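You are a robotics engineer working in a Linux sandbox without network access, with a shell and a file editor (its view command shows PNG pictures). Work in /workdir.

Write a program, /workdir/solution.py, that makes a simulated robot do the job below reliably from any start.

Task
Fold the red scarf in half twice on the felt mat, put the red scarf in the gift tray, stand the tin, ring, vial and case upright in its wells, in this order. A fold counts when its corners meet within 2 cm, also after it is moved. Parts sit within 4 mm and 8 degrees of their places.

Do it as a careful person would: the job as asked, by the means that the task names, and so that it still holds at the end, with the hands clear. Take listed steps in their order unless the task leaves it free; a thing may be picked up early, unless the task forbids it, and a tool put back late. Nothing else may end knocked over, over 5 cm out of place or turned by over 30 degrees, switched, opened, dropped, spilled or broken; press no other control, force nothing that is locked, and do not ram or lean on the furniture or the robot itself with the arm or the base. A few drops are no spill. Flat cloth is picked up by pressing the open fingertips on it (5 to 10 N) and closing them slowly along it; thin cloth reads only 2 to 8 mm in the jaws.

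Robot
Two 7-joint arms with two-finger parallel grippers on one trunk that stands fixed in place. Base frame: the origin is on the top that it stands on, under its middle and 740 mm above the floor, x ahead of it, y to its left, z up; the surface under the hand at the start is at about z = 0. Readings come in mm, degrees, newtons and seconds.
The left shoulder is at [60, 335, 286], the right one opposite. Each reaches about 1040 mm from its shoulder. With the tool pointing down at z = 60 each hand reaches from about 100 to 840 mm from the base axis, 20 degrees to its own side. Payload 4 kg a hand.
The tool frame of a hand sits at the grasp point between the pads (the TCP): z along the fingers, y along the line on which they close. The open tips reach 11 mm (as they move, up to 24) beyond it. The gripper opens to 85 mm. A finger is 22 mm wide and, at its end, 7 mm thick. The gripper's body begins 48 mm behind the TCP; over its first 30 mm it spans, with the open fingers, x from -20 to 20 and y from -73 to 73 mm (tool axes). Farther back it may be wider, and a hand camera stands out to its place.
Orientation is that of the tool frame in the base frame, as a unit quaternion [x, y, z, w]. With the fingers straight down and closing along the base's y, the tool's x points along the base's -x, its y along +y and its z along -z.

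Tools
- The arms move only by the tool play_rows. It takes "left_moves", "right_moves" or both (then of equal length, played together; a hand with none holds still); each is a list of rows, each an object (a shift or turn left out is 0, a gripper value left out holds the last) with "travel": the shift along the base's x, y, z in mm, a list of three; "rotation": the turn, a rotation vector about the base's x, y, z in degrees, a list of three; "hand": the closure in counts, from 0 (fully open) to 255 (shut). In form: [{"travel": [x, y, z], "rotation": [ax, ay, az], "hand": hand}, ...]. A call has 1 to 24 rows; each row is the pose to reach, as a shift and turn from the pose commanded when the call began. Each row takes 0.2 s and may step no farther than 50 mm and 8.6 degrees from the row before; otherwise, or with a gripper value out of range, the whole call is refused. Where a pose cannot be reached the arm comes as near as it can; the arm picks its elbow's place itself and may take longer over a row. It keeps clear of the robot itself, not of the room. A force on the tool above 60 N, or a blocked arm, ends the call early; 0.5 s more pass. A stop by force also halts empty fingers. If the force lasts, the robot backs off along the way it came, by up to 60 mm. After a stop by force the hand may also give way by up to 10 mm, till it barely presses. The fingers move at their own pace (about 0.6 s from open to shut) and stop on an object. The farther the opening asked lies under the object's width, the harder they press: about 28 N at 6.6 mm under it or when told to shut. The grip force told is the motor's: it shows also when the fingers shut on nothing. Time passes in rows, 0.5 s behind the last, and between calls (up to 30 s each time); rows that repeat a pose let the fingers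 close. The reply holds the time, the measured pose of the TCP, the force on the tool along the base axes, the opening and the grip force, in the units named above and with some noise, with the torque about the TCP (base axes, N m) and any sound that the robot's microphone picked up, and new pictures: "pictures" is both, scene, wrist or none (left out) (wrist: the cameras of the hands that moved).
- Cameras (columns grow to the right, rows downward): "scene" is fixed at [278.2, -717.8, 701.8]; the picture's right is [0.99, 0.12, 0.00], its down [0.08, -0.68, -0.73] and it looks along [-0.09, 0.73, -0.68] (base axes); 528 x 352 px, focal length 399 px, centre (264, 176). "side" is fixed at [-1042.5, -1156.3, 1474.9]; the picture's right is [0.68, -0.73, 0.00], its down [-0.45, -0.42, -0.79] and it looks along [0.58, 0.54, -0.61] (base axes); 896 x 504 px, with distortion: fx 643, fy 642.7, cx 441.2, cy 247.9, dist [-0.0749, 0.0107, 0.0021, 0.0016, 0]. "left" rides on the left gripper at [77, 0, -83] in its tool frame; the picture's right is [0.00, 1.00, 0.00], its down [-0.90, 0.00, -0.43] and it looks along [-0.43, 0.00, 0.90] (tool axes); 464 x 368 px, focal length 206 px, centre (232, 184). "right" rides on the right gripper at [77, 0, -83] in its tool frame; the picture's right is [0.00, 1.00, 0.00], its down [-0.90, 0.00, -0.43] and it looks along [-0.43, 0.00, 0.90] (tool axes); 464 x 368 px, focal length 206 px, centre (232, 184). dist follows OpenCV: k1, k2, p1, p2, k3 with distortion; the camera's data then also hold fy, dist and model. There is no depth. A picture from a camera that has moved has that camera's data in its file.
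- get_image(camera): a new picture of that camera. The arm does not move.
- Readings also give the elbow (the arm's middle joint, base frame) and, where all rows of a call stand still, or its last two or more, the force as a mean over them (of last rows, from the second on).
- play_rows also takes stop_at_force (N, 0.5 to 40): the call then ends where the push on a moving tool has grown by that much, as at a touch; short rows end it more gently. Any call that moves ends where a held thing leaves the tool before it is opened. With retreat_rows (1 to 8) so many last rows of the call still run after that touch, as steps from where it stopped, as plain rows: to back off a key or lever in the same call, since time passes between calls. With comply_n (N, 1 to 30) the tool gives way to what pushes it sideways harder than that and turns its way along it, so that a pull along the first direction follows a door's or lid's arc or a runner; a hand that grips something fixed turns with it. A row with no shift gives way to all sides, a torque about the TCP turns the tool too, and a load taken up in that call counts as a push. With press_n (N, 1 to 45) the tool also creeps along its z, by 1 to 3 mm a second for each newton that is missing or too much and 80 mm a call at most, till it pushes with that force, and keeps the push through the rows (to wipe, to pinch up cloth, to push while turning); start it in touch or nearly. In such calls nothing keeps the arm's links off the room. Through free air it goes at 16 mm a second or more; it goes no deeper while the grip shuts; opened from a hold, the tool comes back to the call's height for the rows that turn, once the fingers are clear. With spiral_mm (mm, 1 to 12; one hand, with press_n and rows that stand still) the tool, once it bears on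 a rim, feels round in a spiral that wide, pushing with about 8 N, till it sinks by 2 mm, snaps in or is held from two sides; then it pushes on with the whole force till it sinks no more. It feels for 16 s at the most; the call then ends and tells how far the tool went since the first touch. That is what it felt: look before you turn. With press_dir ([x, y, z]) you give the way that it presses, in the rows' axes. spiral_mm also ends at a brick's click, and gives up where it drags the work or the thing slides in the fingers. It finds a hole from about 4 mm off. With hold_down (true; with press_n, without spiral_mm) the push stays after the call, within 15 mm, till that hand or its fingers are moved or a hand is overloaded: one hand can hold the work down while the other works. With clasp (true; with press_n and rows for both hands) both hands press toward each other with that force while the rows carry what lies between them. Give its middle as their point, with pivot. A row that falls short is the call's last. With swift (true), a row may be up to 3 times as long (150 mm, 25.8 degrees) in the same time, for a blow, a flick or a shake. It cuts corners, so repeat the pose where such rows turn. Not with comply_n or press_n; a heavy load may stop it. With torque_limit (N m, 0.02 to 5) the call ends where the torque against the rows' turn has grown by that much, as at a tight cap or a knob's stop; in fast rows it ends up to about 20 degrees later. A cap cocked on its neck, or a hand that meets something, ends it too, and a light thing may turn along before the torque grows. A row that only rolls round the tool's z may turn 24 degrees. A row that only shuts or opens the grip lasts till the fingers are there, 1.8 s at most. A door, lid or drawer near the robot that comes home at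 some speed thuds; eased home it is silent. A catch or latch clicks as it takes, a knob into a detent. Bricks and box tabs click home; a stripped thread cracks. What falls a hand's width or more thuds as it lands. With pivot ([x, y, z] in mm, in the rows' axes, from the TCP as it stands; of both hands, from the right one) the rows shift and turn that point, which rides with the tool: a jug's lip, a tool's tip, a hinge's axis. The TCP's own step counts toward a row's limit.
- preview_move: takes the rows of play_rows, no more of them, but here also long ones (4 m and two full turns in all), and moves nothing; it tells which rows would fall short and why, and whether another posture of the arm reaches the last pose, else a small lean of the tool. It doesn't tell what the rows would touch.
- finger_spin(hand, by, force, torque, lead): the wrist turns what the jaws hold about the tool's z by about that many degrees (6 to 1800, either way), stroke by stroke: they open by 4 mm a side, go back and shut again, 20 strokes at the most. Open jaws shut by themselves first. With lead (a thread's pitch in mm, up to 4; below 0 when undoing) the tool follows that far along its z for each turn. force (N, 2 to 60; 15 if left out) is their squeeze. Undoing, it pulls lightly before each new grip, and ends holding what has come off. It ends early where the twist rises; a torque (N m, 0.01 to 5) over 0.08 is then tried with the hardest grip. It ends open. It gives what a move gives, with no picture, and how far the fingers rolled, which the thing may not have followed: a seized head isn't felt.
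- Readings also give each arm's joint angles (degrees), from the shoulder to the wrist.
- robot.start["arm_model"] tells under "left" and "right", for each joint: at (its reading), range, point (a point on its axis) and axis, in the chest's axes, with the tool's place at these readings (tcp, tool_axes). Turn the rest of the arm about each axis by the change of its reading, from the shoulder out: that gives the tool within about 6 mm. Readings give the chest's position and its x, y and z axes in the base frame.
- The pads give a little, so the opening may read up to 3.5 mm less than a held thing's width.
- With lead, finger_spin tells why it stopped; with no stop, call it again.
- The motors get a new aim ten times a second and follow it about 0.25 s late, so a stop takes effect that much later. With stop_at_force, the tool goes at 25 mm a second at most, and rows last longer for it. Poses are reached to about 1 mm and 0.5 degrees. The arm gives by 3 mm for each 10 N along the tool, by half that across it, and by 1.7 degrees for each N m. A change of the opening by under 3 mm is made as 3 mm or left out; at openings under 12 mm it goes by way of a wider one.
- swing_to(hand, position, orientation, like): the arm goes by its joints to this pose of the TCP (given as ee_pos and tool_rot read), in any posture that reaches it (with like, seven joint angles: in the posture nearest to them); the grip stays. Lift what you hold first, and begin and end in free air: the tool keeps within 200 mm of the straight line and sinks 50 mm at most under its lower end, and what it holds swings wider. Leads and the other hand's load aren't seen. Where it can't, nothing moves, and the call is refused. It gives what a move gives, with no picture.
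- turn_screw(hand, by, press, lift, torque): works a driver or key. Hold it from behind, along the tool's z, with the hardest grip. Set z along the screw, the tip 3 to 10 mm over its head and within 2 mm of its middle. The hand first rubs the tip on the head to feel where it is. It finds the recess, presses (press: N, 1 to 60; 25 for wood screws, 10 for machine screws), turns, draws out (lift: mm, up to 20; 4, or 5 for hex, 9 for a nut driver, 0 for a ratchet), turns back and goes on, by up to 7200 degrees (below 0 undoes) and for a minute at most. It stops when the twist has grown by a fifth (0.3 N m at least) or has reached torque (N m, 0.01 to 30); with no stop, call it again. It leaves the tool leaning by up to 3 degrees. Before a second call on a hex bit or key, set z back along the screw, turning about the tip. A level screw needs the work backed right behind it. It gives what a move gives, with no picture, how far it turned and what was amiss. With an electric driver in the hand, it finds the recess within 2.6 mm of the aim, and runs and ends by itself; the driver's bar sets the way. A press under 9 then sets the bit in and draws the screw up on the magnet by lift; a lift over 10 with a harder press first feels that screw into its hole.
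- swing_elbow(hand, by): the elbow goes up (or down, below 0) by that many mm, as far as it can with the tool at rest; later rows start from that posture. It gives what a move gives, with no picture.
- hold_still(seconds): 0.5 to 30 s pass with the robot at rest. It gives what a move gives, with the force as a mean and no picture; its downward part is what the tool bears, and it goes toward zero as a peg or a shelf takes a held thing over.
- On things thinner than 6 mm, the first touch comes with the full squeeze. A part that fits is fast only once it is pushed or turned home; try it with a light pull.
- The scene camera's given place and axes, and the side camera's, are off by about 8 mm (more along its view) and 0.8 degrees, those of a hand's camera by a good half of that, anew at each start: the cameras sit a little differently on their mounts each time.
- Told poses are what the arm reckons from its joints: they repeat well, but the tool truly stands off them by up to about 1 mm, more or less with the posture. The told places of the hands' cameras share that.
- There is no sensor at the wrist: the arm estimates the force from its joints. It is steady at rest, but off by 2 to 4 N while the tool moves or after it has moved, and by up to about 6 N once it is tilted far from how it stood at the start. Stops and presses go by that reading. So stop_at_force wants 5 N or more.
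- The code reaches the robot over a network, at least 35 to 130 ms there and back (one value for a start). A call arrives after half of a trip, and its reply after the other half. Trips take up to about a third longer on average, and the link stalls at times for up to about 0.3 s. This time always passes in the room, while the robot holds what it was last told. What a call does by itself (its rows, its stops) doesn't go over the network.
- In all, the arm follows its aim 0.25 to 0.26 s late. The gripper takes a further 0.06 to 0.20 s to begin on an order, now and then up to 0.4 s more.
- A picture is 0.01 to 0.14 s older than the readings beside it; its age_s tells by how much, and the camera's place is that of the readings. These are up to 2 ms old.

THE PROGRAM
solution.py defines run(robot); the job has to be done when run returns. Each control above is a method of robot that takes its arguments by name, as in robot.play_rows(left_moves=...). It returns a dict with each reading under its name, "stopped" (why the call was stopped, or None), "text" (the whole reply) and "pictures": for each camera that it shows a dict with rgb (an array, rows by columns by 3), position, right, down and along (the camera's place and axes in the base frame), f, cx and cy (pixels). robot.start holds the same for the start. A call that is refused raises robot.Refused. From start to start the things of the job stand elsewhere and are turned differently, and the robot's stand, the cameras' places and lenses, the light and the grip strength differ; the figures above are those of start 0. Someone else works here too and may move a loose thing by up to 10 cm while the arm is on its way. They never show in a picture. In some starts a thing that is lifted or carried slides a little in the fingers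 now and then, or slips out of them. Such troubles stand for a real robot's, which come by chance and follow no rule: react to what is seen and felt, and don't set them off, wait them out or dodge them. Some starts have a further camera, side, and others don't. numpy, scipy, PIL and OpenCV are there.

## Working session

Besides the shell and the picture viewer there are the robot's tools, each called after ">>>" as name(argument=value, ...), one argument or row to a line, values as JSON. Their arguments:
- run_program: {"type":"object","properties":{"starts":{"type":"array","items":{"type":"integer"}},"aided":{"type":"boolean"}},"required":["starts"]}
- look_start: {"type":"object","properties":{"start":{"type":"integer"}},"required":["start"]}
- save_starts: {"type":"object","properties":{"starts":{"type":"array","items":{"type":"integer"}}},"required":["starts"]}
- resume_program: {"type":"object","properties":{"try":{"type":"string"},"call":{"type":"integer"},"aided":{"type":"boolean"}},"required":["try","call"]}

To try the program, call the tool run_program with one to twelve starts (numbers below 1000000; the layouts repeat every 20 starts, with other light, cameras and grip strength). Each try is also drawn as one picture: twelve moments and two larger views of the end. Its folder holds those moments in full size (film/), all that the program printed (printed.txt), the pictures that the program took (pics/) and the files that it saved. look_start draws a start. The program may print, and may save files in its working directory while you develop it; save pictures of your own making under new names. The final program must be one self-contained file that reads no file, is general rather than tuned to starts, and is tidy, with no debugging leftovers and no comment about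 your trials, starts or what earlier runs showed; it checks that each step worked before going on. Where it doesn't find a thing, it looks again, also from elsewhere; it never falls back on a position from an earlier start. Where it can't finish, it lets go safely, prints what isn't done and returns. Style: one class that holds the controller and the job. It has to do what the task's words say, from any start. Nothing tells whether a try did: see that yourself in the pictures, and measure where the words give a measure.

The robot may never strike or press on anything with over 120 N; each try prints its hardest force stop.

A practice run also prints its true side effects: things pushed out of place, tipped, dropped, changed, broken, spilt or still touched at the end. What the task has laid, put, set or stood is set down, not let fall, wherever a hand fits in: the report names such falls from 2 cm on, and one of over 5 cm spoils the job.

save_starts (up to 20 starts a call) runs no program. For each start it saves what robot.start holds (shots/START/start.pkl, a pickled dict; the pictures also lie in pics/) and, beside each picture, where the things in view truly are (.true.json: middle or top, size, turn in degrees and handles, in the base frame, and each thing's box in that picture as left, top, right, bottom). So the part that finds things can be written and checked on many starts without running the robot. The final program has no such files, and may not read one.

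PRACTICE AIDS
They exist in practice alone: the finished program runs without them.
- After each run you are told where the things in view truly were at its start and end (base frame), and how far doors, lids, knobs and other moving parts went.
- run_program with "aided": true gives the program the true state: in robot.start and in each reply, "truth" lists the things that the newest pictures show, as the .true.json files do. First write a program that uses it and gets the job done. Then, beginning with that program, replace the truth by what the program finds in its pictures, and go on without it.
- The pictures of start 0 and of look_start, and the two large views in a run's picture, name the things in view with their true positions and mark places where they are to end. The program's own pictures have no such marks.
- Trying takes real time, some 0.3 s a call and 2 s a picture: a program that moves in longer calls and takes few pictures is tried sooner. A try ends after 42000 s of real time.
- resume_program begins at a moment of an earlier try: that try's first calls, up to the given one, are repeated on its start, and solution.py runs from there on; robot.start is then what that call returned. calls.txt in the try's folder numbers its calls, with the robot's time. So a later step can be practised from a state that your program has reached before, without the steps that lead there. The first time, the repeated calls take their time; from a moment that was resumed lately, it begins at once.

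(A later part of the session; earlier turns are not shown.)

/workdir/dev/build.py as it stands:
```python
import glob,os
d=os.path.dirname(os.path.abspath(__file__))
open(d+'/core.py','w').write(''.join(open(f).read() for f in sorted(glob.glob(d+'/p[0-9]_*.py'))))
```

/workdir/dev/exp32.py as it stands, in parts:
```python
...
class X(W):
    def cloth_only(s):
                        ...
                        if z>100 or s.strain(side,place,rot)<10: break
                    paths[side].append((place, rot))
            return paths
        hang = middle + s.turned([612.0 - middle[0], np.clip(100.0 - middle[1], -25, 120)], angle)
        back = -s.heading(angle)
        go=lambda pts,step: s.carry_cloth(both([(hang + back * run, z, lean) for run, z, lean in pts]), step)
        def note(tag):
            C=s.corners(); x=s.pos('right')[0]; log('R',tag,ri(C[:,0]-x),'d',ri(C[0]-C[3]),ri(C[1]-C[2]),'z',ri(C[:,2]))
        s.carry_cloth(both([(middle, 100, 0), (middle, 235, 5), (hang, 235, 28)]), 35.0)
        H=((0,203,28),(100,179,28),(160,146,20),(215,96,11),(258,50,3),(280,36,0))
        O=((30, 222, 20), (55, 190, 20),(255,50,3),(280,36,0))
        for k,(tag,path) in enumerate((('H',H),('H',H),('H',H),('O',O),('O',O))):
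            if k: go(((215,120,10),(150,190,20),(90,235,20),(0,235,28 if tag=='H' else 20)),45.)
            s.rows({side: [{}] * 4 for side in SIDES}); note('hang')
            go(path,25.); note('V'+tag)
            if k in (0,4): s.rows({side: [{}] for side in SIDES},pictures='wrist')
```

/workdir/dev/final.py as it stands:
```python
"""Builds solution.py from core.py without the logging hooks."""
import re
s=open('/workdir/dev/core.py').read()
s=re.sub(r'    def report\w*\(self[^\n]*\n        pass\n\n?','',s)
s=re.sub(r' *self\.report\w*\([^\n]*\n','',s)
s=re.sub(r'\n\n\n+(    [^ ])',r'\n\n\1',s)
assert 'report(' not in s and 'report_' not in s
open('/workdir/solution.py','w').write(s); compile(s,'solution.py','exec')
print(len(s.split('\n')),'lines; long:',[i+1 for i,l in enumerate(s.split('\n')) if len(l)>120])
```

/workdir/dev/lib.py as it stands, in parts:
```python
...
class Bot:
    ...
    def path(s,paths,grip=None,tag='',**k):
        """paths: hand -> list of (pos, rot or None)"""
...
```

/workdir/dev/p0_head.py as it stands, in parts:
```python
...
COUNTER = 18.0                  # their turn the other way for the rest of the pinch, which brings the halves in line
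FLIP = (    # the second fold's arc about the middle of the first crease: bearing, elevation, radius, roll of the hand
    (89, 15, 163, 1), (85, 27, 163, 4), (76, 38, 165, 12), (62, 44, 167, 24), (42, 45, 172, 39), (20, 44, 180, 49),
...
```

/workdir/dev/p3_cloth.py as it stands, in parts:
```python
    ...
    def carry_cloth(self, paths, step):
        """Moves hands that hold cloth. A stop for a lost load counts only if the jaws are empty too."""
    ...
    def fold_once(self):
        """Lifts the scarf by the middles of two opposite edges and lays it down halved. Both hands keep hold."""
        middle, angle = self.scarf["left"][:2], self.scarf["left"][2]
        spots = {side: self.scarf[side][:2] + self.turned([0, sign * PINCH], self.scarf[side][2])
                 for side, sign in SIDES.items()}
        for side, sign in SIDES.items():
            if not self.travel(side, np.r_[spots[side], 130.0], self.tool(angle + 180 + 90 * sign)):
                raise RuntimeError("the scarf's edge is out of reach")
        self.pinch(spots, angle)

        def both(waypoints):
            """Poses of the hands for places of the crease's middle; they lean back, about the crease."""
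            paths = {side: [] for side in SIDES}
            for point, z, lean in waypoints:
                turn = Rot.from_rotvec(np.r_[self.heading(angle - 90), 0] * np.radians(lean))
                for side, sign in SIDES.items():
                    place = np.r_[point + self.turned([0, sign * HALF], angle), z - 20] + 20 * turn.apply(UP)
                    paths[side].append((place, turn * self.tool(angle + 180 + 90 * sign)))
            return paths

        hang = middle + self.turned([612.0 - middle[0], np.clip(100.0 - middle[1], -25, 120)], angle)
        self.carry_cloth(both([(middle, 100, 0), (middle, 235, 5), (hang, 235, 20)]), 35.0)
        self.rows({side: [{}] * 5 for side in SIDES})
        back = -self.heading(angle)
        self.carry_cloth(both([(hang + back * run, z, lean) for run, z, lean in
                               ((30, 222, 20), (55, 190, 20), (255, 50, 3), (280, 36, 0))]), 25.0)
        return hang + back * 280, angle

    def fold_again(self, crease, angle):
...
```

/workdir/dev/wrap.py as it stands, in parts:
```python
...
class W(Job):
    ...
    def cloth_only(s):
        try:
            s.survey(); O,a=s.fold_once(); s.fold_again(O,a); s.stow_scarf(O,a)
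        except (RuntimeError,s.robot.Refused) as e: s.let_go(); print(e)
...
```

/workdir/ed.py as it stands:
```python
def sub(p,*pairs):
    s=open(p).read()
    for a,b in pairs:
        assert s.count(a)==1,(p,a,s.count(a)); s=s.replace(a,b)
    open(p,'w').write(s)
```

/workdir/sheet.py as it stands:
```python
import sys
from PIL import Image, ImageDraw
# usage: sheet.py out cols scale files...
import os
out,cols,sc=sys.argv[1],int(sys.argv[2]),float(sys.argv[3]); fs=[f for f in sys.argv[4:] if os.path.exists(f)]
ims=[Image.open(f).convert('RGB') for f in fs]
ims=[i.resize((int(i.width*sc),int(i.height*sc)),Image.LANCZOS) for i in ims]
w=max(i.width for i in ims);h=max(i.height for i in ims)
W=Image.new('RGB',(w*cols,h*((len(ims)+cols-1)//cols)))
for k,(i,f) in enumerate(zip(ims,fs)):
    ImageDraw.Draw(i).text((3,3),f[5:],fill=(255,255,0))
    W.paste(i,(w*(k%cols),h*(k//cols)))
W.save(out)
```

>>> run_program(
  starts=[382,385,391,384,383,387,338,329,324,323,322,390],
  aided=true,
)

```text
start 382: the program ran to its end; ended at 131 s after 56 calls; force stops 0; side effects: neckerchief is still touched; picture: runs/224_start382/film.png
truly, at the start (base frame, mm): red scarf middle [400.0, 153.0, 3.0], its own corners [[220.0, 333.0, 3.0], [220.0, -27.0, 3.0], [580.0, -27.0, 3.0], [580.0, 333.0, 3.0]], 100% lying open; felt mat top [460.0, 173.0, 3.0], turned 90.0 degrees; gift tray top [292.0, -238.0, 4.0], turned 90.0 degrees; hair pin tin middle [545.0, -533.0, 13.0], turned -57.0 degrees; wooden scarf ring middle [162.0, -542.0, 13.0], turned -142.0 degrees; glitter vial middle [369.0, -502.0, 21.0], turned 82.0 degrees; brooch case middle [301.0, -531.0, 15.0], turned -171.0 degrees; bare hair stick middle [232.0, -647.0, 22.0],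 turned -90.0 degrees; bare hair stick middle [232.0, -685.0, 22.0], turned -90.0 degrees; small wicker basket middle [531.0, -291.0, 20.0], turned -88.0 degrees; bare hair stick middle [232.0, -723.0, 22.0], turned -90.0 degrees; stick rest middle [210.0, -685.0, 11.0], turned -90.0 degrees; gift tray middle [292.0, -278.0, 15.0], turned -90.0 degrees; hair stick pattern card middle [619.0, -845.0, 133.0], turned -90.0 degrees; pearl bead middle [260.0, -830.0, 11.0], turned -90.0 degrees
truly, at the end (base frame, mm): red scarf middle [405.0, 126.0, 5.0], its own corners [[493.0, 303.0, 3.0], [478.0, -57.0, 3.0], [489.0, -56.0, 3.0], [495.0, 304.0, 4.0]], 50% lying open; felt mat top [460.0, 173.0, 3.0], turned 90.0 degrees; gift tray top [292.0, -238.0, 4.0], turned 90.0 degrees; hair pin tin middle [545.0, -533.0, 13.0], turned -57.0 degrees; wooden scarf ring middle [162.0, -542.0, 13.0], turned -142.0 degrees; glitter vial middle [369.0, -502.0, 21.0], turned 82.0 degrees; brooch case middle [301.0, -531.0, 15.0], turned -171.0 degrees; folded teal t-shirt middle [345.0, 568.0, 31.0], turned -89.0 degrees; gift tray middle [292.0, -278.0, 15.0], turned -90.0 degrees; folded teal t-shirt middle [355.0, 572.0, 10.0], turned -91.0 degrees; small wicker basket middle [531.0, -291.0, 20.0], turned -88.0 degrees

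start 385: the program ran to its end; ended at 130 s after 56 calls; force stops 0; side effects: neckerchief is still touched; picture: runs/224_start385/film.png
truly, at the start (base frame, mm): red scarf middle [400.0, 353.0, 3.0], its own corners [[220.0, 533.0, 3.0], [220.0, 173.0, 3.0], [580.0, 173.0, 3.0], [580.0, 533.0, 3.0]], 100% lying open; felt mat top [460.0, 373.0, 3.0], turned 90.0 degrees; gift tray top [292.0, -37.0, 4.0], turned 90.0 degrees; hair pin tin middle [571.0, -369.0, 13.0], turned -5.0 degrees; wooden scarf ring middle [125.0, -100.0, 13.0], turned -146.0 degrees; glitter vial middle [258.0, -361.0, 21.0], turned -35.0 degrees; brooch case middle [419.0, -350.0, 15.0], turned 14.0 degrees; small wicker basket middle [527.0, -110.0, 20.0], turned -92.0 degrees; gift tray middle [292.0, -77.0, 15.0], turned -90.0 degrees; bare hair stick middle [232.0, -446.0, 22.0], turned -90.0 degrees; bare hair stick middle [232.0, -484.0, 22.0], turned -90.0 degrees
truly, at the end (base frame, mm): red scarf middle [404.0, 324.0, 5.0], its own corners [[493.0, 501.0, 3.0], [477.0, 141.0, 3.0], [486.0, 141.0, 5.0], [495.0, 501.0, 4.0]], 49% lying open; felt mat top [460.0, 373.0, 3.0], turned 90.0 degrees; gift tray top [292.0, -37.0, 4.0], turned 90.0 degrees; hair pin tin middle [571.0, -369.0, 13.0], turned -5.0 degrees; wooden scarf ring middle [125.0, -100.0, 13.0], turned -146.0 degrees; glitter vial middle [258.0, -361.0, 21.0], turned -35.0 degrees; brooch case middle [419.0, -350.0, 15.0], turned 14.0 degrees; folded teal t-shirt middle [345.0, 768.0, 31.0], turned -89.0 degrees; gift tray middle [292.0, -77.0, 15.0], turned -90.0 degrees; folded teal t-shirt middle [355.0, 772.0, 10.0], turned -91.0 degrees; small wicker basket middle [527.0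, -110.0, 20.0], turned -92.0 degrees

start 391: the program ran to its end; ended at 127 s after 55 calls; force stops 0; side effects: neckerchief is still touched; picture: runs/224_start391/film.png
truly, at the start (base frame, mm): red scarf middle [400.0, 53.0, 3.0], its own corners [[220.0, 233.0, 3.0], [220.0, -127.0, 3.0], [580.0, -127.0, 3.0], [580.0, 233.0, 3.0]], 100% lying open; felt mat top [460.0, 73.0, 3.0], turned 90.0 degrees; gift tray top [292.0, -338.0, 4.0], turned 90.0 degrees; hair pin tin middle [388.0, -616.0, 13.0], turned -72.0 degrees; wooden scarf ring middle [167.0, -580.0, 13.0], turned 93.0 degrees; glitter vial middle [100.0, -637.0, 21.0], turned 35.0 degrees; brooch case middle [512.0, -626.0, 15.0], turned 39.0 degrees; bare hair stick middle [232.0, -747.0, 22.0], turned -90.0 degrees; bare hair stick middle [232.0, -785.0, 22.0], turned -90.0 degrees; stick rest middle [210.0, -785.0, 11.0], turned -90.0 degrees; bare hair stick middle [232.0, -823.0, 22.0], turned -90.0 degrees; spacer bead middle [160.0, -930.0, 8.0], turned -90.0 degrees; pearl bead middle [210.0, -930.0, 11.0], turned -90.0 degrees; pearl bead middle [260.0, -930.0, 11.0], turned -90.0 degrees; gift tray middle [292.0, -378.0, 15.0], turned -90.0 degrees; small wicker basket middle [522.0, -392.0, 20.0], turned -99.0 degrees
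truly, at the end (base frame, mm): red scarf middle [407.0, 100.0, 5.0], its own corners [[486.0, 282.0, 3.0], [493.0, -77.0, 3.0], [491.0, -81.0, 3.0], [492.0, 279.0, 3.0]], 49% lying open; felt mat top [460.0, 73.0, 3.0], turned 90.0 degrees; gift tray top [292.0, -338.0, 4.0], turned 90.0 degrees; hair pin tin middle [388.0, -616.0, 13.0], turned -72.0 degrees; wooden scarf ring middle [167.0, -580.0, 13.0], turned 93.0 degrees; glitter vial middle [100.0, -637.0, 21.0], turned 35.0 degrees; brooch case middle [512.0, -626.0, 15.0], turned 39.0 degrees; folded teal t-shirt middle [345.0, 468.0, 31.0], turned -89.0 degrees; folded teal t-shirt middle [355.0, 472.0, 10.0], turned -91.0 degrees; gift tray middle [292.0, -378.0, 15.0], turned -90.0 degrees; small wicker basket middle [522.0, -392.0, 20.0], turned -99.0 degrees; wicker basket middle [645.0, 542.0, 45.0], turned -90.0 degrees; teal t-shirt middle [648.0, 552.0, 40.0], its own corners (two of the hem, then the upper outer ends) [[569.0, 547.0, 9.0], [641.0, 556.0, 9.0], [697.0, 453.0, 9.0], [593.0, 629.0, 9.0]], the middle of its top edge [732.0, 529.0, 13.0], 20% lying open

start 384: the program ran to its end; ended at 120 s after 55 calls; force stops 0; side effects: neckerchief is still touched; picture: runs/224_start384/film.png
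truly, at the start (base frame, mm): red scarf middle [400.0, 53.0, 3.0], its own corners [[220.0, 233.0, 3.0], [220.0, -127.0, 3.0], [580.0, -127.0, 3.0], [580.0, 233.0, 3.0]], 100% lying open; felt mat top [460.0, 73.0, 3.0], turned 90.0 degrees; gift tray top [292.0, -337.0, 4.0], turned 90.0 degrees; hair pin tin middle [566.0, -609.0, 13.0], turned 148.0 degrees; wooden scarf ring middle [144.0, -638.0, 13.0], turned 179.0 degrees; glitter vial middle [202.0, -559.0, 21.0], turned -104.0 degrees; brooch case middle [487.0, -625.0, 15.0], turned 161.0 degrees; bare hair stick middle [232.0, -784.0, 22.0], turned -90.0 degrees; bare hair stick middle [232.0, -746.0, 22.0], turned -90.0 degrees; bare hair stick middle [232.0, -822.0, 22.0], turned -90.0 degrees; stick rest middle [210.0, -785.0, 11.0], turned -90.0 degrees; pearl bead middle [210.0, -930.0, 11.0], turned -90.0 degrees; pearl bead middle [260.0, -930.0, 11.0], turned -90.0 degrees; spacer bead middle [160.0, -930.0, 8.0], turned -90.0 degrees; bead tray middle [210.0, -1030.0, 5.0], turned -90.0 degrees
truly, at the end (base frame, mm): red scarf middle [410.0, 99.0, 5.0], its own corners [[494.0, 280.0, 3.0], [494.0, -80.0, 3.0], [491.0, -83.0, 3.0], [491.0, 278.0, 4.0]], 50% lying open; felt mat top [460.0, 73.0, 3.0], turned 90.0 degrees; gift tray top [292.0, -337.0, 4.0], turned 90.0 degrees; hair pin tin middle [566.0, -609.0, 13.0], turned 148.0 degrees; wooden scarf ring middle [144.0, -638.0, 13.0], turned 179.0 degrees; glitter vial middle [202.0, -559.0, 21.0], turned -104.0 degrees; brooch case middle [487.0, -625.0, 15.0], turned 161.0 degrees; folded teal t-shirt middle [345.0, 468.0, 31.0], turned -89.0 degrees; folded teal t-shirt middle [355.0, 472.0, 10.0], turned -91.0 degrees; gift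 tray middle [292.0, -377.0, 15.0], turned -90.0 degrees; small wicker basket middle [498.0, -390.0, 20.0], turned -91.0 degrees; wicker basket middle [645.0, 543.0, 45.0], turned -90.0 degrees; teal t-shirt middle [648.0, 552.0, 40.0], its own corners (two of the hem, then the upper outer ends) [[569.0, 547.0, 9.0], [641.0, 556.0, 9.0], [697.0, 454.0, 9.0], [593.0, 629.0, 9.0]], the middle of its top edge [732.0, 530.0, 13.0], 20% lying open

start 383: the program ran to its end; ended at 138 s after 56 calls; force stops 0; side effects: neckerchief is still touched; picture: runs/224_start383/film.png
truly, at the start (base frame, mm): red scarf middle [400.0, 353.0, 3.0], its own corners [[220.0, 533.0, 3.0], [220.0, 173.0, 3.0], [580.0, 173.0, 3.0], [580.0, 533.0, 3.0]], 100% lying open; felt mat top [460.0, 373.0, 3.0], turned 90.0 degrees; gift tray top [292.0, -38.0, 4.0], turned 90.0 degrees; hair pin tin middle [21.0, -241.0, 13.0], turned 1.0 degrees; wooden scarf ring middle [322.0, -288.0, 13.0], turned 91.0 degrees; glitter vial middle [374.0, -270.0, 21.0], turned -58.0 degrees; brooch case middle [108.0, -138.0, 15.0], turned 102.0 degrees; small wicker basket middle [523.0, -125.0, 20.0], turned -90.0 degrees; gift tray middle [292.0, -78.0, 15.0], turned -90.0 degrees; bare hair stick middle [232.0, -447.0, 22.0], turned -90.0 degrees; bare hair stick middle [232.0, -485.0, 22.0], turned -90.0 degrees; stick rest middle [210.0, -485.0, 11.0], turned -90.0 degrees; bare hair stick middle [232.0, -523.0, 22.0], turned -90.0 degrees; hair stick pattern card middle [619.0, -645.0, 133.0], turned -90.0 degrees
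truly, at the end (base frame, mm): red scarf middle [408.0, 328.0, 5.0], its own corners [[493.0, 509.0, 5.0], [492.0, 149.0, 3.0], [481.0, 146.0, 3.0], [495.0, 506.0, 6.0]], 49% lying open; felt mat top [460.0, 373.0, 3.0], turned 90.0 degrees; gift tray top [292.0, -38.0, 4.0], turned 90.0 degrees; hair pin tin middle [21.0, -241.0, 13.0], turned 1.0 degrees; wooden scarf ring middle [322.0, -288.0, 13.0], turned 91.0 degrees; glitter vial middle [374.0, -270.0, 21.0], turned -58.0 degrees; brooch case middle [108.0, -138.0, 15.0], turned 102.0 degrees; folded teal t-shirt middle [345.0, 768.0, 31.0], turned -89.0 degrees; gift tray middle [292.0, -78.0, 15.0], turned -90.0 degrees; folded teal t-shirt middle [355.0, 772.0, 10.0], turned -91.0 degrees; small wicker basket middle [523.0, -125.0, 20.0], turned -90.0 degrees

start 387: the program ran to its end; ended at 139 s after 57 calls; force stops 0; side effects: neckerchief is still touched; picture: runs/224_start387/film.png
truly, at the start (base frame, mm): red scarf middle [400.0, 353.0, 3.0], its own corners [[220.0, 533.0, 3.0], [220.0, 173.0, 3.0], [580.0, 173.0, 3.0], [580.0, 533.0, 3.0]], 100% lying open; felt mat top [460.0, 373.0, 3.0], turned 90.0 degrees; gift tray top [292.0, -37.0, 4.0], turned 90.0 degrees; hair pin tin middle [210.0, -329.0, 13.0], turned -32.0 degrees; wooden scarf ring middle [321.0, -326.0, 13.0], turned -25.0 degrees; glitter vial middle [134.0, -225.0, 21.0], turned 160.0 degrees; brooch case middle [548.0, -322.0, 15.0], turned -35.0 degrees; small wicker basket middle [529.0, -102.0, 20.0], turned -93.0 degrees; gift tray middle [292.0, -77.0, 15.0], turned -90.0 degrees; bare hair stick middle [232.0, -446.0, 22.0], turned -90.0 degrees; bare hair stick middle [232.0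, -484.0, 22.0], turned -90.0 degrees; stick rest middle [210.0, -485.0, 11.0], turned -90.0 degrees; bare hair stick middle [232.0, -522.0, 22.0], turned -90.0 degrees; hair stick pattern card middle [619.0, -645.0, 133.0], turned -90.0 degrees
truly, at the end (base frame, mm): red scarf middle [399.0, 323.0, 6.0], its own corners [[485.0, 500.0, 12.0], [472.0, 141.0, 3.0], [481.0, 143.0, 3.0], [472.0, 502.0, 4.0]], 47% lying open; felt mat top [460.0, 373.0, 3.0], turned 90.0 degrees; gift tray top [292.0, -37.0, 4.0], turned 90.0 degrees; hair pin tin middle [210.0, -329.0, 13.0], turned -32.0 degrees; wooden scarf ring middle [321.0, -326.0, 13.0], turned -25.0 degrees; glitter vial middle [134.0, -225.0, 21.0], turned 160.0 degrees; brooch case middle [548.0, -322.0, 15.0], turned -35.0 degrees; folded teal t-shirt middle [345.0, 768.0, 31.0], turned -89.0 degrees; gift tray middle [292.0, -77.0, 15.0], turned -90.0 degrees; folded teal t-shirt middle [355.0, 772.0, 10.0], turned -91.0 degrees; small wicker basket middle [529.0, -102.0, 20.0], turned -93.0 degrees

start 338: the program ran to its end; ended at 133 s after 56 calls; force stops 0; side effects: neckerchief is still touched; picture: runs/224_start338/film.png
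truly, at the start (base frame, mm): red scarf middle [350.0, 353.0, 3.0], its own corners [[170.0, 533.0, 3.0], [170.0, 173.0, 3.0], [530.0, 173.0, 3.0], [530.0, 533.0, 3.0]], 100% lying open; felt mat top [410.0, 373.0, 3.0], turned 90.0 degrees; gift tray top [242.0, -37.0, 4.0], turned 90.0 degrees; hair pin tin middle [373.0, -303.0, 13.0], turned -97.0 degrees; wooden scarf ring middle [189.0, -349.0, 13.0], turned 143.0 degrees; glitter vial middle [449.0, -348.0, 21.0], turned 24.0 degrees; brooch case middle [179.0, -275.0, 15.0], turned -66.0 degrees; small wicker basket middle [482.0, -85.0, 20.0], turned -90.0 degrees; hair stick pattern card middle [569.0, -645.0, 133.0], turned -90.0 degrees; gift tray middle [242.0, -77.0, 15.0], turned -90.0 degrees; bare hair stick middle [182.0, -446.0, 22.0], turned -90.0 degrees
truly, at the end (base frame, mm): red scarf middle [406.0, 323.0, 5.0], its own corners [[491.0, 505.0, 3.0], [490.0, 145.0, 3.0], [486.0, 140.0, 4.0], [494.0, 500.0, 4.0]], 50% lying open; felt mat top [410.0, 373.0, 3.0], turned 90.0 degrees; gift tray top [242.0, -37.0, 4.0], turned 90.0 degrees; hair pin tin middle [373.0, -303.0, 13.0], turned -97.0 degrees; wooden scarf ring middle [189.0, -349.0, 13.0], turned 143.0 degrees; glitter vial middle [449.0, -348.0, 21.0], turned 24.0 degrees; brooch case middle [179.0, -275.0, 15.0], turned -66.0 degrees; folded teal t-shirt middle [295.0, 768.0, 31.0], turned -89.0 degrees; folded teal t-shirt middle [305.0, 772.0, 10.0], turned -91.0 degrees; gift tray middle [242.0, -77.0, 15.0], turned -90.0 degrees; small wicker basket middle [482.0, -85.0, 20.0], turned -90.0 degrees; wicker basket middle [595.0, 843.0, 45.0], turned -90.0 degrees; teal t-shirt middle [598.0, 852.0, 40.0], its own corners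 (two of the hem, then the upper outer ends) [[519.0, 847.0, 9.0], [591.0, 856.0, 9.0], [647.0, 754.0, 9.0], [543.0, 929.0, 9.0]], the middle of its top edge [682.0, 830.0, 13.0], 20% lying open

start 329: the program ran to its end; ended at 130 s after 56 calls; force stops 0; side effects: neckerchief is still touched; picture: runs/224_start329/film.png
truly, at the start (base frame, mm): red scarf middle [350.0, -97.0, 3.0], its own corners [[170.0, 83.0, 3.0], [170.0, -277.0, 3.0], [530.0, -277.0, 3.0], [530.0, 83.0, 3.0]], 100% lying open; felt mat top [410.0, -77.0, 3.0], turned 90.0 degrees; gift tray top [242.0, -487.0, 4.0], turned 90.0 degrees; hair pin tin middle [11.0, -748.0, 13.0], turned 102.0 degrees; wooden scarf ring middle [230.0, -786.0, 13.0], turned 177.0 degrees; glitter vial middle [86.0, -677.0, 21.0], turned -39.0 degrees; brooch case middle [464.0, -746.0, 15.0], turned -91.0 degrees; small wicker basket middle [462.0, -536.0, 20.0], turned -96.0 degrees; gift tray middle [242.0, -527.0, 15.0], turned -90.0 degrees; folded teal t-shirt middle [295.0, 318.0, 31.0], turned -89.0 degrees; folded teal t-shirt middle [305.0, 322.0, 10.0], turned -91.0 degrees
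truly, at the end (base frame, mm): red scarf middle [404.0, 27.0, 5.0], its own corners [[480.0, 210.0, 3.0], [491.0, -150.0, 3.0], [494.0, -152.0, 4.0], [485.0, 208.0, 3.0]], 49% lying open; felt mat top [410.0, -77.0, 3.0], turned 90.0 degrees; gift tray top [242.0, -487.0, 4.0], turned 90.0 degrees; hair pin tin middle [11.0, -748.0, 13.0], turned 102.0 degrees; wooden scarf ring middle [230.0, -786.0, 13.0], turned 177.0 degrees; glitter vial middle [86.0, -677.0, 21.0], turned -39.0 degrees; brooch case middle [464.0, -746.0, 15.0], turned -91.0 degrees; folded teal t-shirt middle [295.0, 318.0, 31.0], turned -89.0 degrees; folded teal t-shirt middle [305.0, 322.0, 10.0], turned -91.0 degrees; wicker basket middle [595.0, 393.0, 45.0], turned -90.0 degrees; teal t-shirt middle [598.0, 402.0, 40.0], its own corners (two of the hem, then the upper outer ends) [[519.0, 397.0, 9.0], [591.0, 406.0, 9.0], [647.0, 304.0, 9.0], [543.0, 479.0, 9.0]], the middle of its top edge [682.0, 380.0, 13.0], 20% lying open; small wicker basket middle [462.0, -536.0, 20.0], turned -96.0 degrees; gift tray middle [242.0, -527.0, 15.0], turned -90.0 degrees

start 324: the program ran to its end; ended at 127 s after 55 calls; force stops 0; side effects: neckerchief is still touched; picture: runs/224_start324/film.png
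truly, at the start (base frame, mm): red scarf middle [400.0, 53.0, 3.0], its own corners [[220.0, 233.0, 3.0], [220.0, -127.0, 3.0], [580.0, -127.0, 3.0], [580.0, 233.0, 3.0]], 100% lying open; felt mat top [460.0, 73.0, 3.0], turned 90.0 degrees; gift tray top [292.0, -338.0, 4.0], turned 90.0 degrees; hair pin tin middle [565.0, -610.0, 13.0], turned 148.0 degrees; wooden scarf ring middle [143.0, -638.0, 13.0], turned 179.0 degrees; glitter vial middle [202.0, -559.0, 21.0], turned -104.0 degrees; brooch case middle [487.0, -625.0, 15.0], turned 161.0 degrees; bare hair stick middle [232.0, -785.0, 22.0], turned -90.0 degrees; bare hair stick middle [232.0, -747.0, 22.0], turned -90.0 degrees; bare hair stick middle [232.0, -823.0, 22.0], turned -90.0 degrees; stick rest middle [210.0, -785.0, 11.0], turned -90.0 degrees; pearl bead middle [210.0, -930.0, 11.0], turned -90.0 degrees; pearl bead middle [260.0, -930.0, 11.0], turned -90.0 degrees; spacer bead middle [160.0, -930.0, 8.0], turned -90.0 degrees; bead tray middle [210.0, -1030.0, 5.0], turned -90.0 degrees
truly, at the end (base frame, mm): red scarf middle [407.0, 101.0, 5.0], its own corners [[490.0, 279.0, 4.0], [495.0, -74.0, 4.0], [492.0, -81.0, 4.0], [493.0, 279.0, 3.0]], 49% lying open; felt mat top [460.0, 73.0, 3.0], turned 90.0 degrees; gift tray top [292.0, -338.0, 4.0], turned 90.0 degrees; hair pin tin middle [565.0, -610.0, 13.0], turned 148.0 degrees; wooden scarf ring middle [143.0, -638.0, 13.0], turned 179.0 degrees; glitter vial middle [202.0, -559.0, 21.0], turned -104.0 degrees; brooch case middle [487.0, -625.0, 15.0], turned 161.0 degrees; folded teal t-shirt middle [345.0, 468.0, 31.0], turned -89.0 degrees; folded teal t-shirt middle [355.0, 472.0, 10.0], turned -91.0 degrees; gift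 tray middle [292.0, -378.0, 15.0], turned -90.0 degrees; small wicker basket middle [498.0, -391.0, 20.0], turned -91.0 degrees; wicker basket middle [645.0, 542.0, 45.0], turned -90.0 degrees; teal t-shirt middle [648.0, 552.0, 40.0], its own corners (two of the hem, then the upper outer ends) [[569.0, 547.0, 9.0], [641.0, 556.0, 9.0], [697.0, 453.0, 9.0], [593.0, 629.0, 9.0]], the middle of its top edge [732.0, 529.0, 13.0], 20% lying open

start 323: the program ran to its end; ended at 133 s after 55 calls; force stops 0; side effects: neckerchief is still touched; picture: runs/224_start323/film.png
truly, at the start (base frame, mm): red scarf middle [400.0, 353.0, 3.0], its own corners [[220.0, 533.0, 3.0], [220.0, 173.0, 3.0], [580.0, 173.0, 3.0], [580.0, 533.0, 3.0]], 100% lying open; felt mat top [460.0, 373.0, 3.0], turned 90.0 degrees; gift tray top [292.0, -37.0, 4.0], turned 90.0 degrees; hair pin tin middle [21.0, -241.0, 13.0], turned 1.0 degrees; wooden scarf ring middle [322.0, -288.0, 13.0], turned 91.0 degrees; glitter vial middle [374.0, -270.0, 21.0], turned -58.0 degrees; brooch case middle [108.0, -138.0, 15.0], turned 102.0 degrees; small wicker basket middle [523.0, -125.0, 20.0], turned -90.0 degrees; gift tray middle [292.0, -77.0, 15.0], turned -90.0 degrees
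truly, at the end (base frame, mm): red scarf middle [403.0, 325.0, 6.0], its own corners [[491.0, 503.0, 5.0], [477.0, 145.0, 3.0], [487.0, 145.0, 3.0], [495.0, 501.0, 8.0]], 48% lying open; felt mat top [460.0, 373.0, 3.0], turned 90.0 degrees; gift tray top [292.0, -37.0, 4.0], turned 90.0 degrees; hair pin tin middle [21.0, -241.0, 13.0], turned 1.0 degrees; wooden scarf ring middle [322.0, -288.0, 13.0], turned 91.0 degrees; glitter vial middle [374.0, -270.0, 21.0], turned -58.0 degrees; brooch case middle [108.0, -138.0, 15.0], turned 102.0 degrees; folded teal t-shirt middle [345.0, 768.0, 31.0], turned -89.0 degrees; gift tray middle [292.0, -77.0, 15.0], turned -90.0 degrees; folded teal t-shirt middle [355.0, 772.0, 10.0], turned -91.0 degrees; small wicker basket middle [523.0, -125.0, 20.0], turned -90.0 degrees

start 322: the program ran to its end; ended at 125 s after 55 calls; force stops 0; side effects: neckerchief is still touched; picture: runs/224_start322/film.png
truly, at the start (base frame, mm): red scarf middle [400.0, 153.0, 3.0], its own corners [[220.0, 333.0, 3.0], [220.0, -27.0, 3.0], [580.0, -27.0, 3.0], [580.0, 333.0, 3.0]], 100% lying open; felt mat top [460.0, 173.0, 3.0], turned 90.0 degrees; gift tray top [292.0, -238.0, 4.0], turned 90.0 degrees; hair pin tin middle [545.0, -533.0, 13.0], turned -57.0 degrees; wooden scarf ring middle [162.0, -542.0, 13.0], turned -142.0 degrees; glitter vial middle [369.0, -502.0, 21.0], turned 82.0 degrees; brooch case middle [301.0, -531.0, 15.0], turned -171.0 degrees; bare hair stick middle [232.0, -647.0, 22.0], turned -90.0 degrees; bare hair stick middle [232.0, -685.0, 22.0], turned -90.0 degrees; small wicker basket middle [531.0, -291.0, 20.0], turned -88.0 degrees; bare hair stick middle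 [232.0, -723.0, 22.0], turned -90.0 degrees; stick rest middle [210.0, -685.0, 11.0], turned -90.0 degrees; gift tray middle [292.0, -278.0, 15.0], turned -90.0 degrees; hair stick pattern card middle [619.0, -845.0, 133.0], turned -90.0 degrees; pearl bead middle [260.0, -830.0, 11.0], turned -90.0 degrees
truly, at the end (base frame, mm): red scarf middle [407.0, 129.0, 5.0], its own corners [[491.0, 310.0, 3.0], [493.0, -50.0, 3.0], [494.0, -51.0, 4.0], [492.0, 309.0, 4.0]], 50% lying open; felt mat top [460.0, 173.0, 3.0], turned 90.0 degrees; gift tray top [292.0, -238.0, 4.0], turned 90.0 degrees; hair pin tin middle [545.0, -533.0, 13.0], turned -57.0 degrees; wooden scarf ring middle [162.0, -542.0, 13.0], turned -142.0 degrees; glitter vial middle [369.0, -502.0, 21.0], turned 82.0 degrees; brooch case middle [301.0, -531.0, 15.0], turned -171.0 degrees; folded teal t-shirt middle [345.0, 568.0, 31.0], turned -89.0 degrees; gift tray middle [292.0, -278.0, 15.0], turned -90.0 degrees; folded teal t-shirt middle [355.0, 572.0, 10.0], turned -91.0 degrees; small wicker basket middle [531.0, -291.0, 20.0], turned -88.0 degrees

start 390: the program ran to its end; ended at 135 s after 55 calls; force stops 0; side effects: neckerchief is still touched; picture: runs/224_start390/film.png
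truly, at the start (base frame, mm): red scarf middle [400.0, 353.0, 3.0], its own corners [[220.0, 533.0, 3.0], [220.0, 173.0, 3.0], [580.0, 173.0, 3.0], [580.0, 533.0, 3.0]], 100% lying open; felt mat top [460.0, 373.0, 3.0], turned 90.0 degrees; gift tray top [292.0, -37.0, 4.0], turned 90.0 degrees; hair pin tin middle [593.0, -300.0, 13.0], turned 20.0 degrees; wooden scarf ring middle [355.0, -286.0, 13.0], turned 100.0 degrees; glitter vial middle [115.0, -228.0, 21.0], turned -153.0 degrees; brooch case middle [450.0, -291.0, 15.0], turned 18.0 degrees; small wicker basket middle [512.0, -85.0, 20.0], turned -89.0 degrees; gift tray middle [292.0, -77.0, 15.0], turned -90.0 degrees
truly, at the end (base frame, mm): red scarf middle [403.0, 325.0, 6.0], its own corners [[490.0, 503.0, 3.0], [479.0, 150.0, 3.0], [485.0, 144.0, 3.0], [495.0, 501.0, 4.0]], 49% lying open; felt mat top [460.0, 373.0, 3.0], turned 90.0 degrees; gift tray top [292.0, -37.0, 4.0], turned 90.0 degrees; hair pin tin middle [593.0, -300.0, 13.0], turned 20.0 degrees; wooden scarf ring middle [355.0, -286.0, 13.0], turned 100.0 degrees; glitter vial middle [115.0, -228.0, 21.0], turned -153.0 degrees; brooch case middle [450.0, -291.0, 15.0], turned 18.0 degrees; folded teal t-shirt middle [345.0, 768.0, 31.0], turned -89.0 degrees; gift tray middle [292.0, -77.0, 15.0], turned -90.0 degrees; folded teal t-shirt middle [355.0, 772.0, 10.0], turned -91.0 degrees; small wicker basket middle [512.0, -85.0, 20.0], turned -89.0 degrees
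```

```bash
cd /workdir; for d in runs/224_start*; do echo "${d#runs/224_start} $(grep '^R V' $d/log.txt | awk '{printf "%s%s ", $2, $3}') hz $(grep '^R hang' $d/log.txt | awk '{printf "%s ", $8}' | cut -d' ' -f1,2,5)"; done; ls runs/224_start382 | grep png; python3 sheet.py t1.png 3 1 runs/224_start{382,323,390,322,384,324}/v0*cloth_only_right.png
```

```text
322 VH[161,163,163,163] VH[160,162,162,162] VH[160,162,163,161] VO[162,163,164,163] VO[160,162,163,161]  hz [42,43,47,47] [47,46,51,52] [46,46,51,52]
323 VH[159,145,158,163] VH[160,146,158,163] VH[159,146,156,162] VO[159,145,156,162] VO[160,146,156,162]  hz [47,47,48,49] [50,58,55,52] [52,65,63,53]
324 VH[158,163,162,162] VH[157,162,161,161] VH[158,164,162,162] VO[158,163,161,161] VO[158,163,160,161]  hz [45,44,51,48] [50,47,54,53] [51,46,52,57]
329 VH[147,160,163,153] VH[148,161,163,154] VH[147,161,162,153] VO[147,160,163,152] VO[148,159,162,153]  hz [51,46,50,53] [56,50,53,57] [56,51,53,57]
338 VH[159,158,157,164] VH[158,158,156,162] VH[158,158,154,162] VO[158,157,154,162] VO[158,158,154,162]  hz [49,48,51,49] [52,53,57,52] [53,52,57,52]
382 VH[162,146,155,164] VH[162,146,157,163] VH[161,146,157,163] VO[162,145,158,163] VO[161,146,157,163]  hz [45,45,47,48] [49,56,52,51] [48,62,51,51]
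383 VH[162,160,161,164] VH[161,160,161,163] VH[162,160,161,164] VO[162,160,161,163] VO[160,160,149,162]  hz [45,43,48,48] [48,48,53,52] [49,48,59,50]
384 VH[162,162,163,163] VH[163,162,163,164] VH[162,162,163,163] VO[163,162,161,163] VO[162,162,159,159]  hz [44,43,48,49] [48,48,53,53] [47,48,57,56]
385 VH[160,146,150,163] VH[161,145,156,164] VH[161,144,154,164] VO[160,144,155,163] VO[160,144,154,162]  hz [46,44,49,48] [49,56,55,51] [51,57,55,50]
387 VH[158,139,152,156] VH[156,140,150,153] VH[157,140,150,154] VO[136,140,152,142] VO[152,139,148,139]  hz [52,58,50,57] [53,68,59,58] [61,68,60,69]
390 VH[158,147,158,162] VH[160,146,157,165] VH[158,147,155,163] VO[158,146,152,163] VO[158,147,152,162]  hz [49,46,51,49] [52,53,55,52] [52,58,61,51]
391 VH[154,161,163,162] VH[154,162,163,162] VH[152,161,163,160] VO[154,162,162,159] VO[155,162,160,161]  hz [49,44,47,49] [52,48,52,52] [57,50,57,57]
film.png
v007_survey_left.png
v008_survey_right.png
v011_study_scarf_left.png
v013_study_scarf_left.png
v015_study_scarf_left.png
v017_study_scarf_left.png
v020_study_scarf_right.png
v022_study_scarf_right.png
v024_study_scarf_right.png
v026_study_scarf_right.png
v034_ridge_left.png
v035_ridge_right.png
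v043_cloth_only_left.png
v043_cloth_only_right.png
v056_cloth_only_left.png
v056_cloth_only_right.png
```

View /workdir/t1.png

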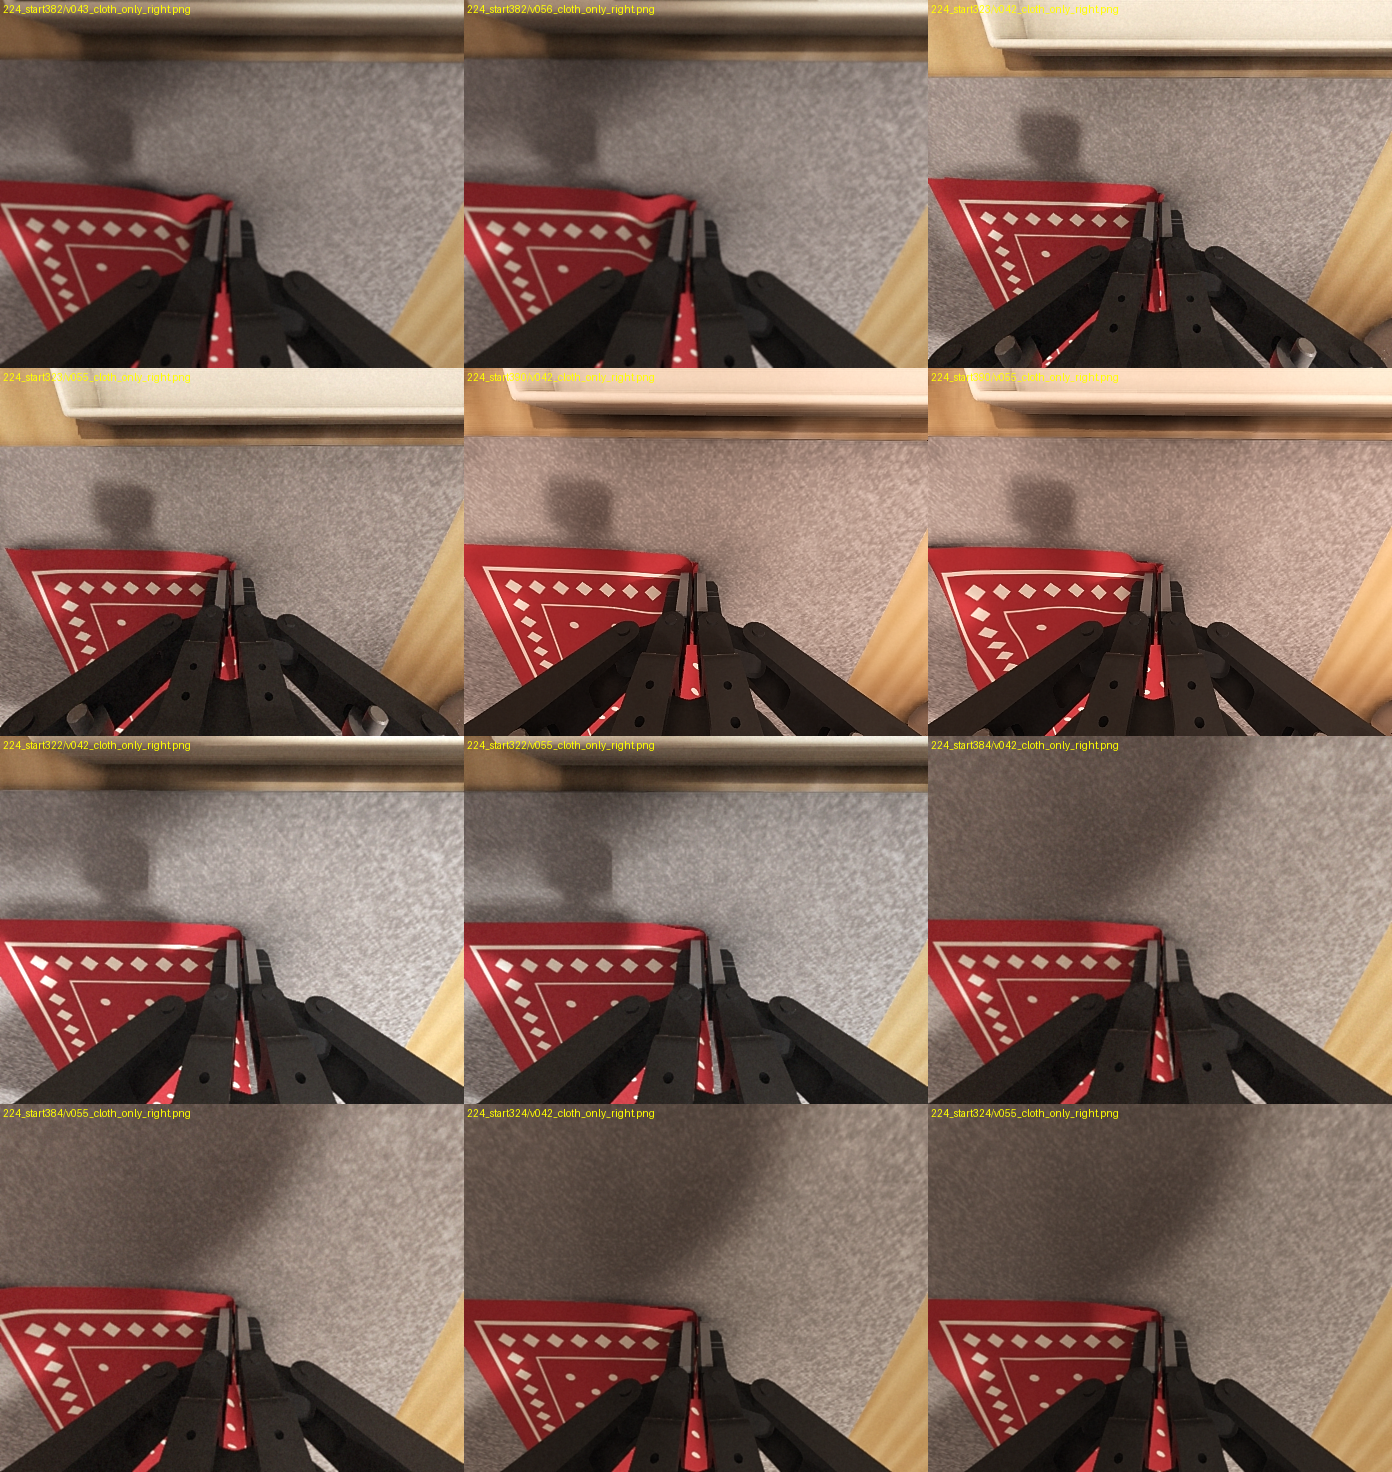

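```bash
cd /workdir && cat > /tmp/e2.py <<'E'
import sys; sys.path[:0]=['/workdir','/workdir/dev']
from ed import sub
sub('dev/p3_cloth.py',
("(middle, 235, 5), (hang, 235, 20)]), 35.0)","(middle, 235, 5), (hang, 235, 28)]), 35.0)"),
("""        self.carry_cloth(both([(hang + back * run, z, lean) for run, z, lean in
                               ((30, 222, 20), (55, 190, 20), (255, 50, 3), (280, 36, 0))]), 25.0)
        return hang + back * 280, angle
""","""        self.carry_cloth(both([(hang + back * run, z, lean) for run, z, lean in GLIDE]), 25.0)
        return hang + back * GLIDE[-1][0], angle
"""))
sub('dev/p0_head.py',
("FLIP = (    #","""GLIDE = (   # the hands' way down in the first fold, so flat that the hems do not curl: run, height, lean
    (0, 203, 28), (100, 179, 28), (160, 146, 20), (215, 96, 11), (258, 50, 3), (280, 36, 0))
FLIP = (    #"""))
E
python3 /tmp/e2.py && python3 dev/build.py && python3 dev/final.py && cp solution.py dev/final_225.py
cat > solution.py <<'E'
import sys; sys.path.insert(0,'/workdir/dev')
from wrap import *
def run(robot): W(robot).cloth_only()
E
```

```text
1166 lines; long: [153, 421]
```

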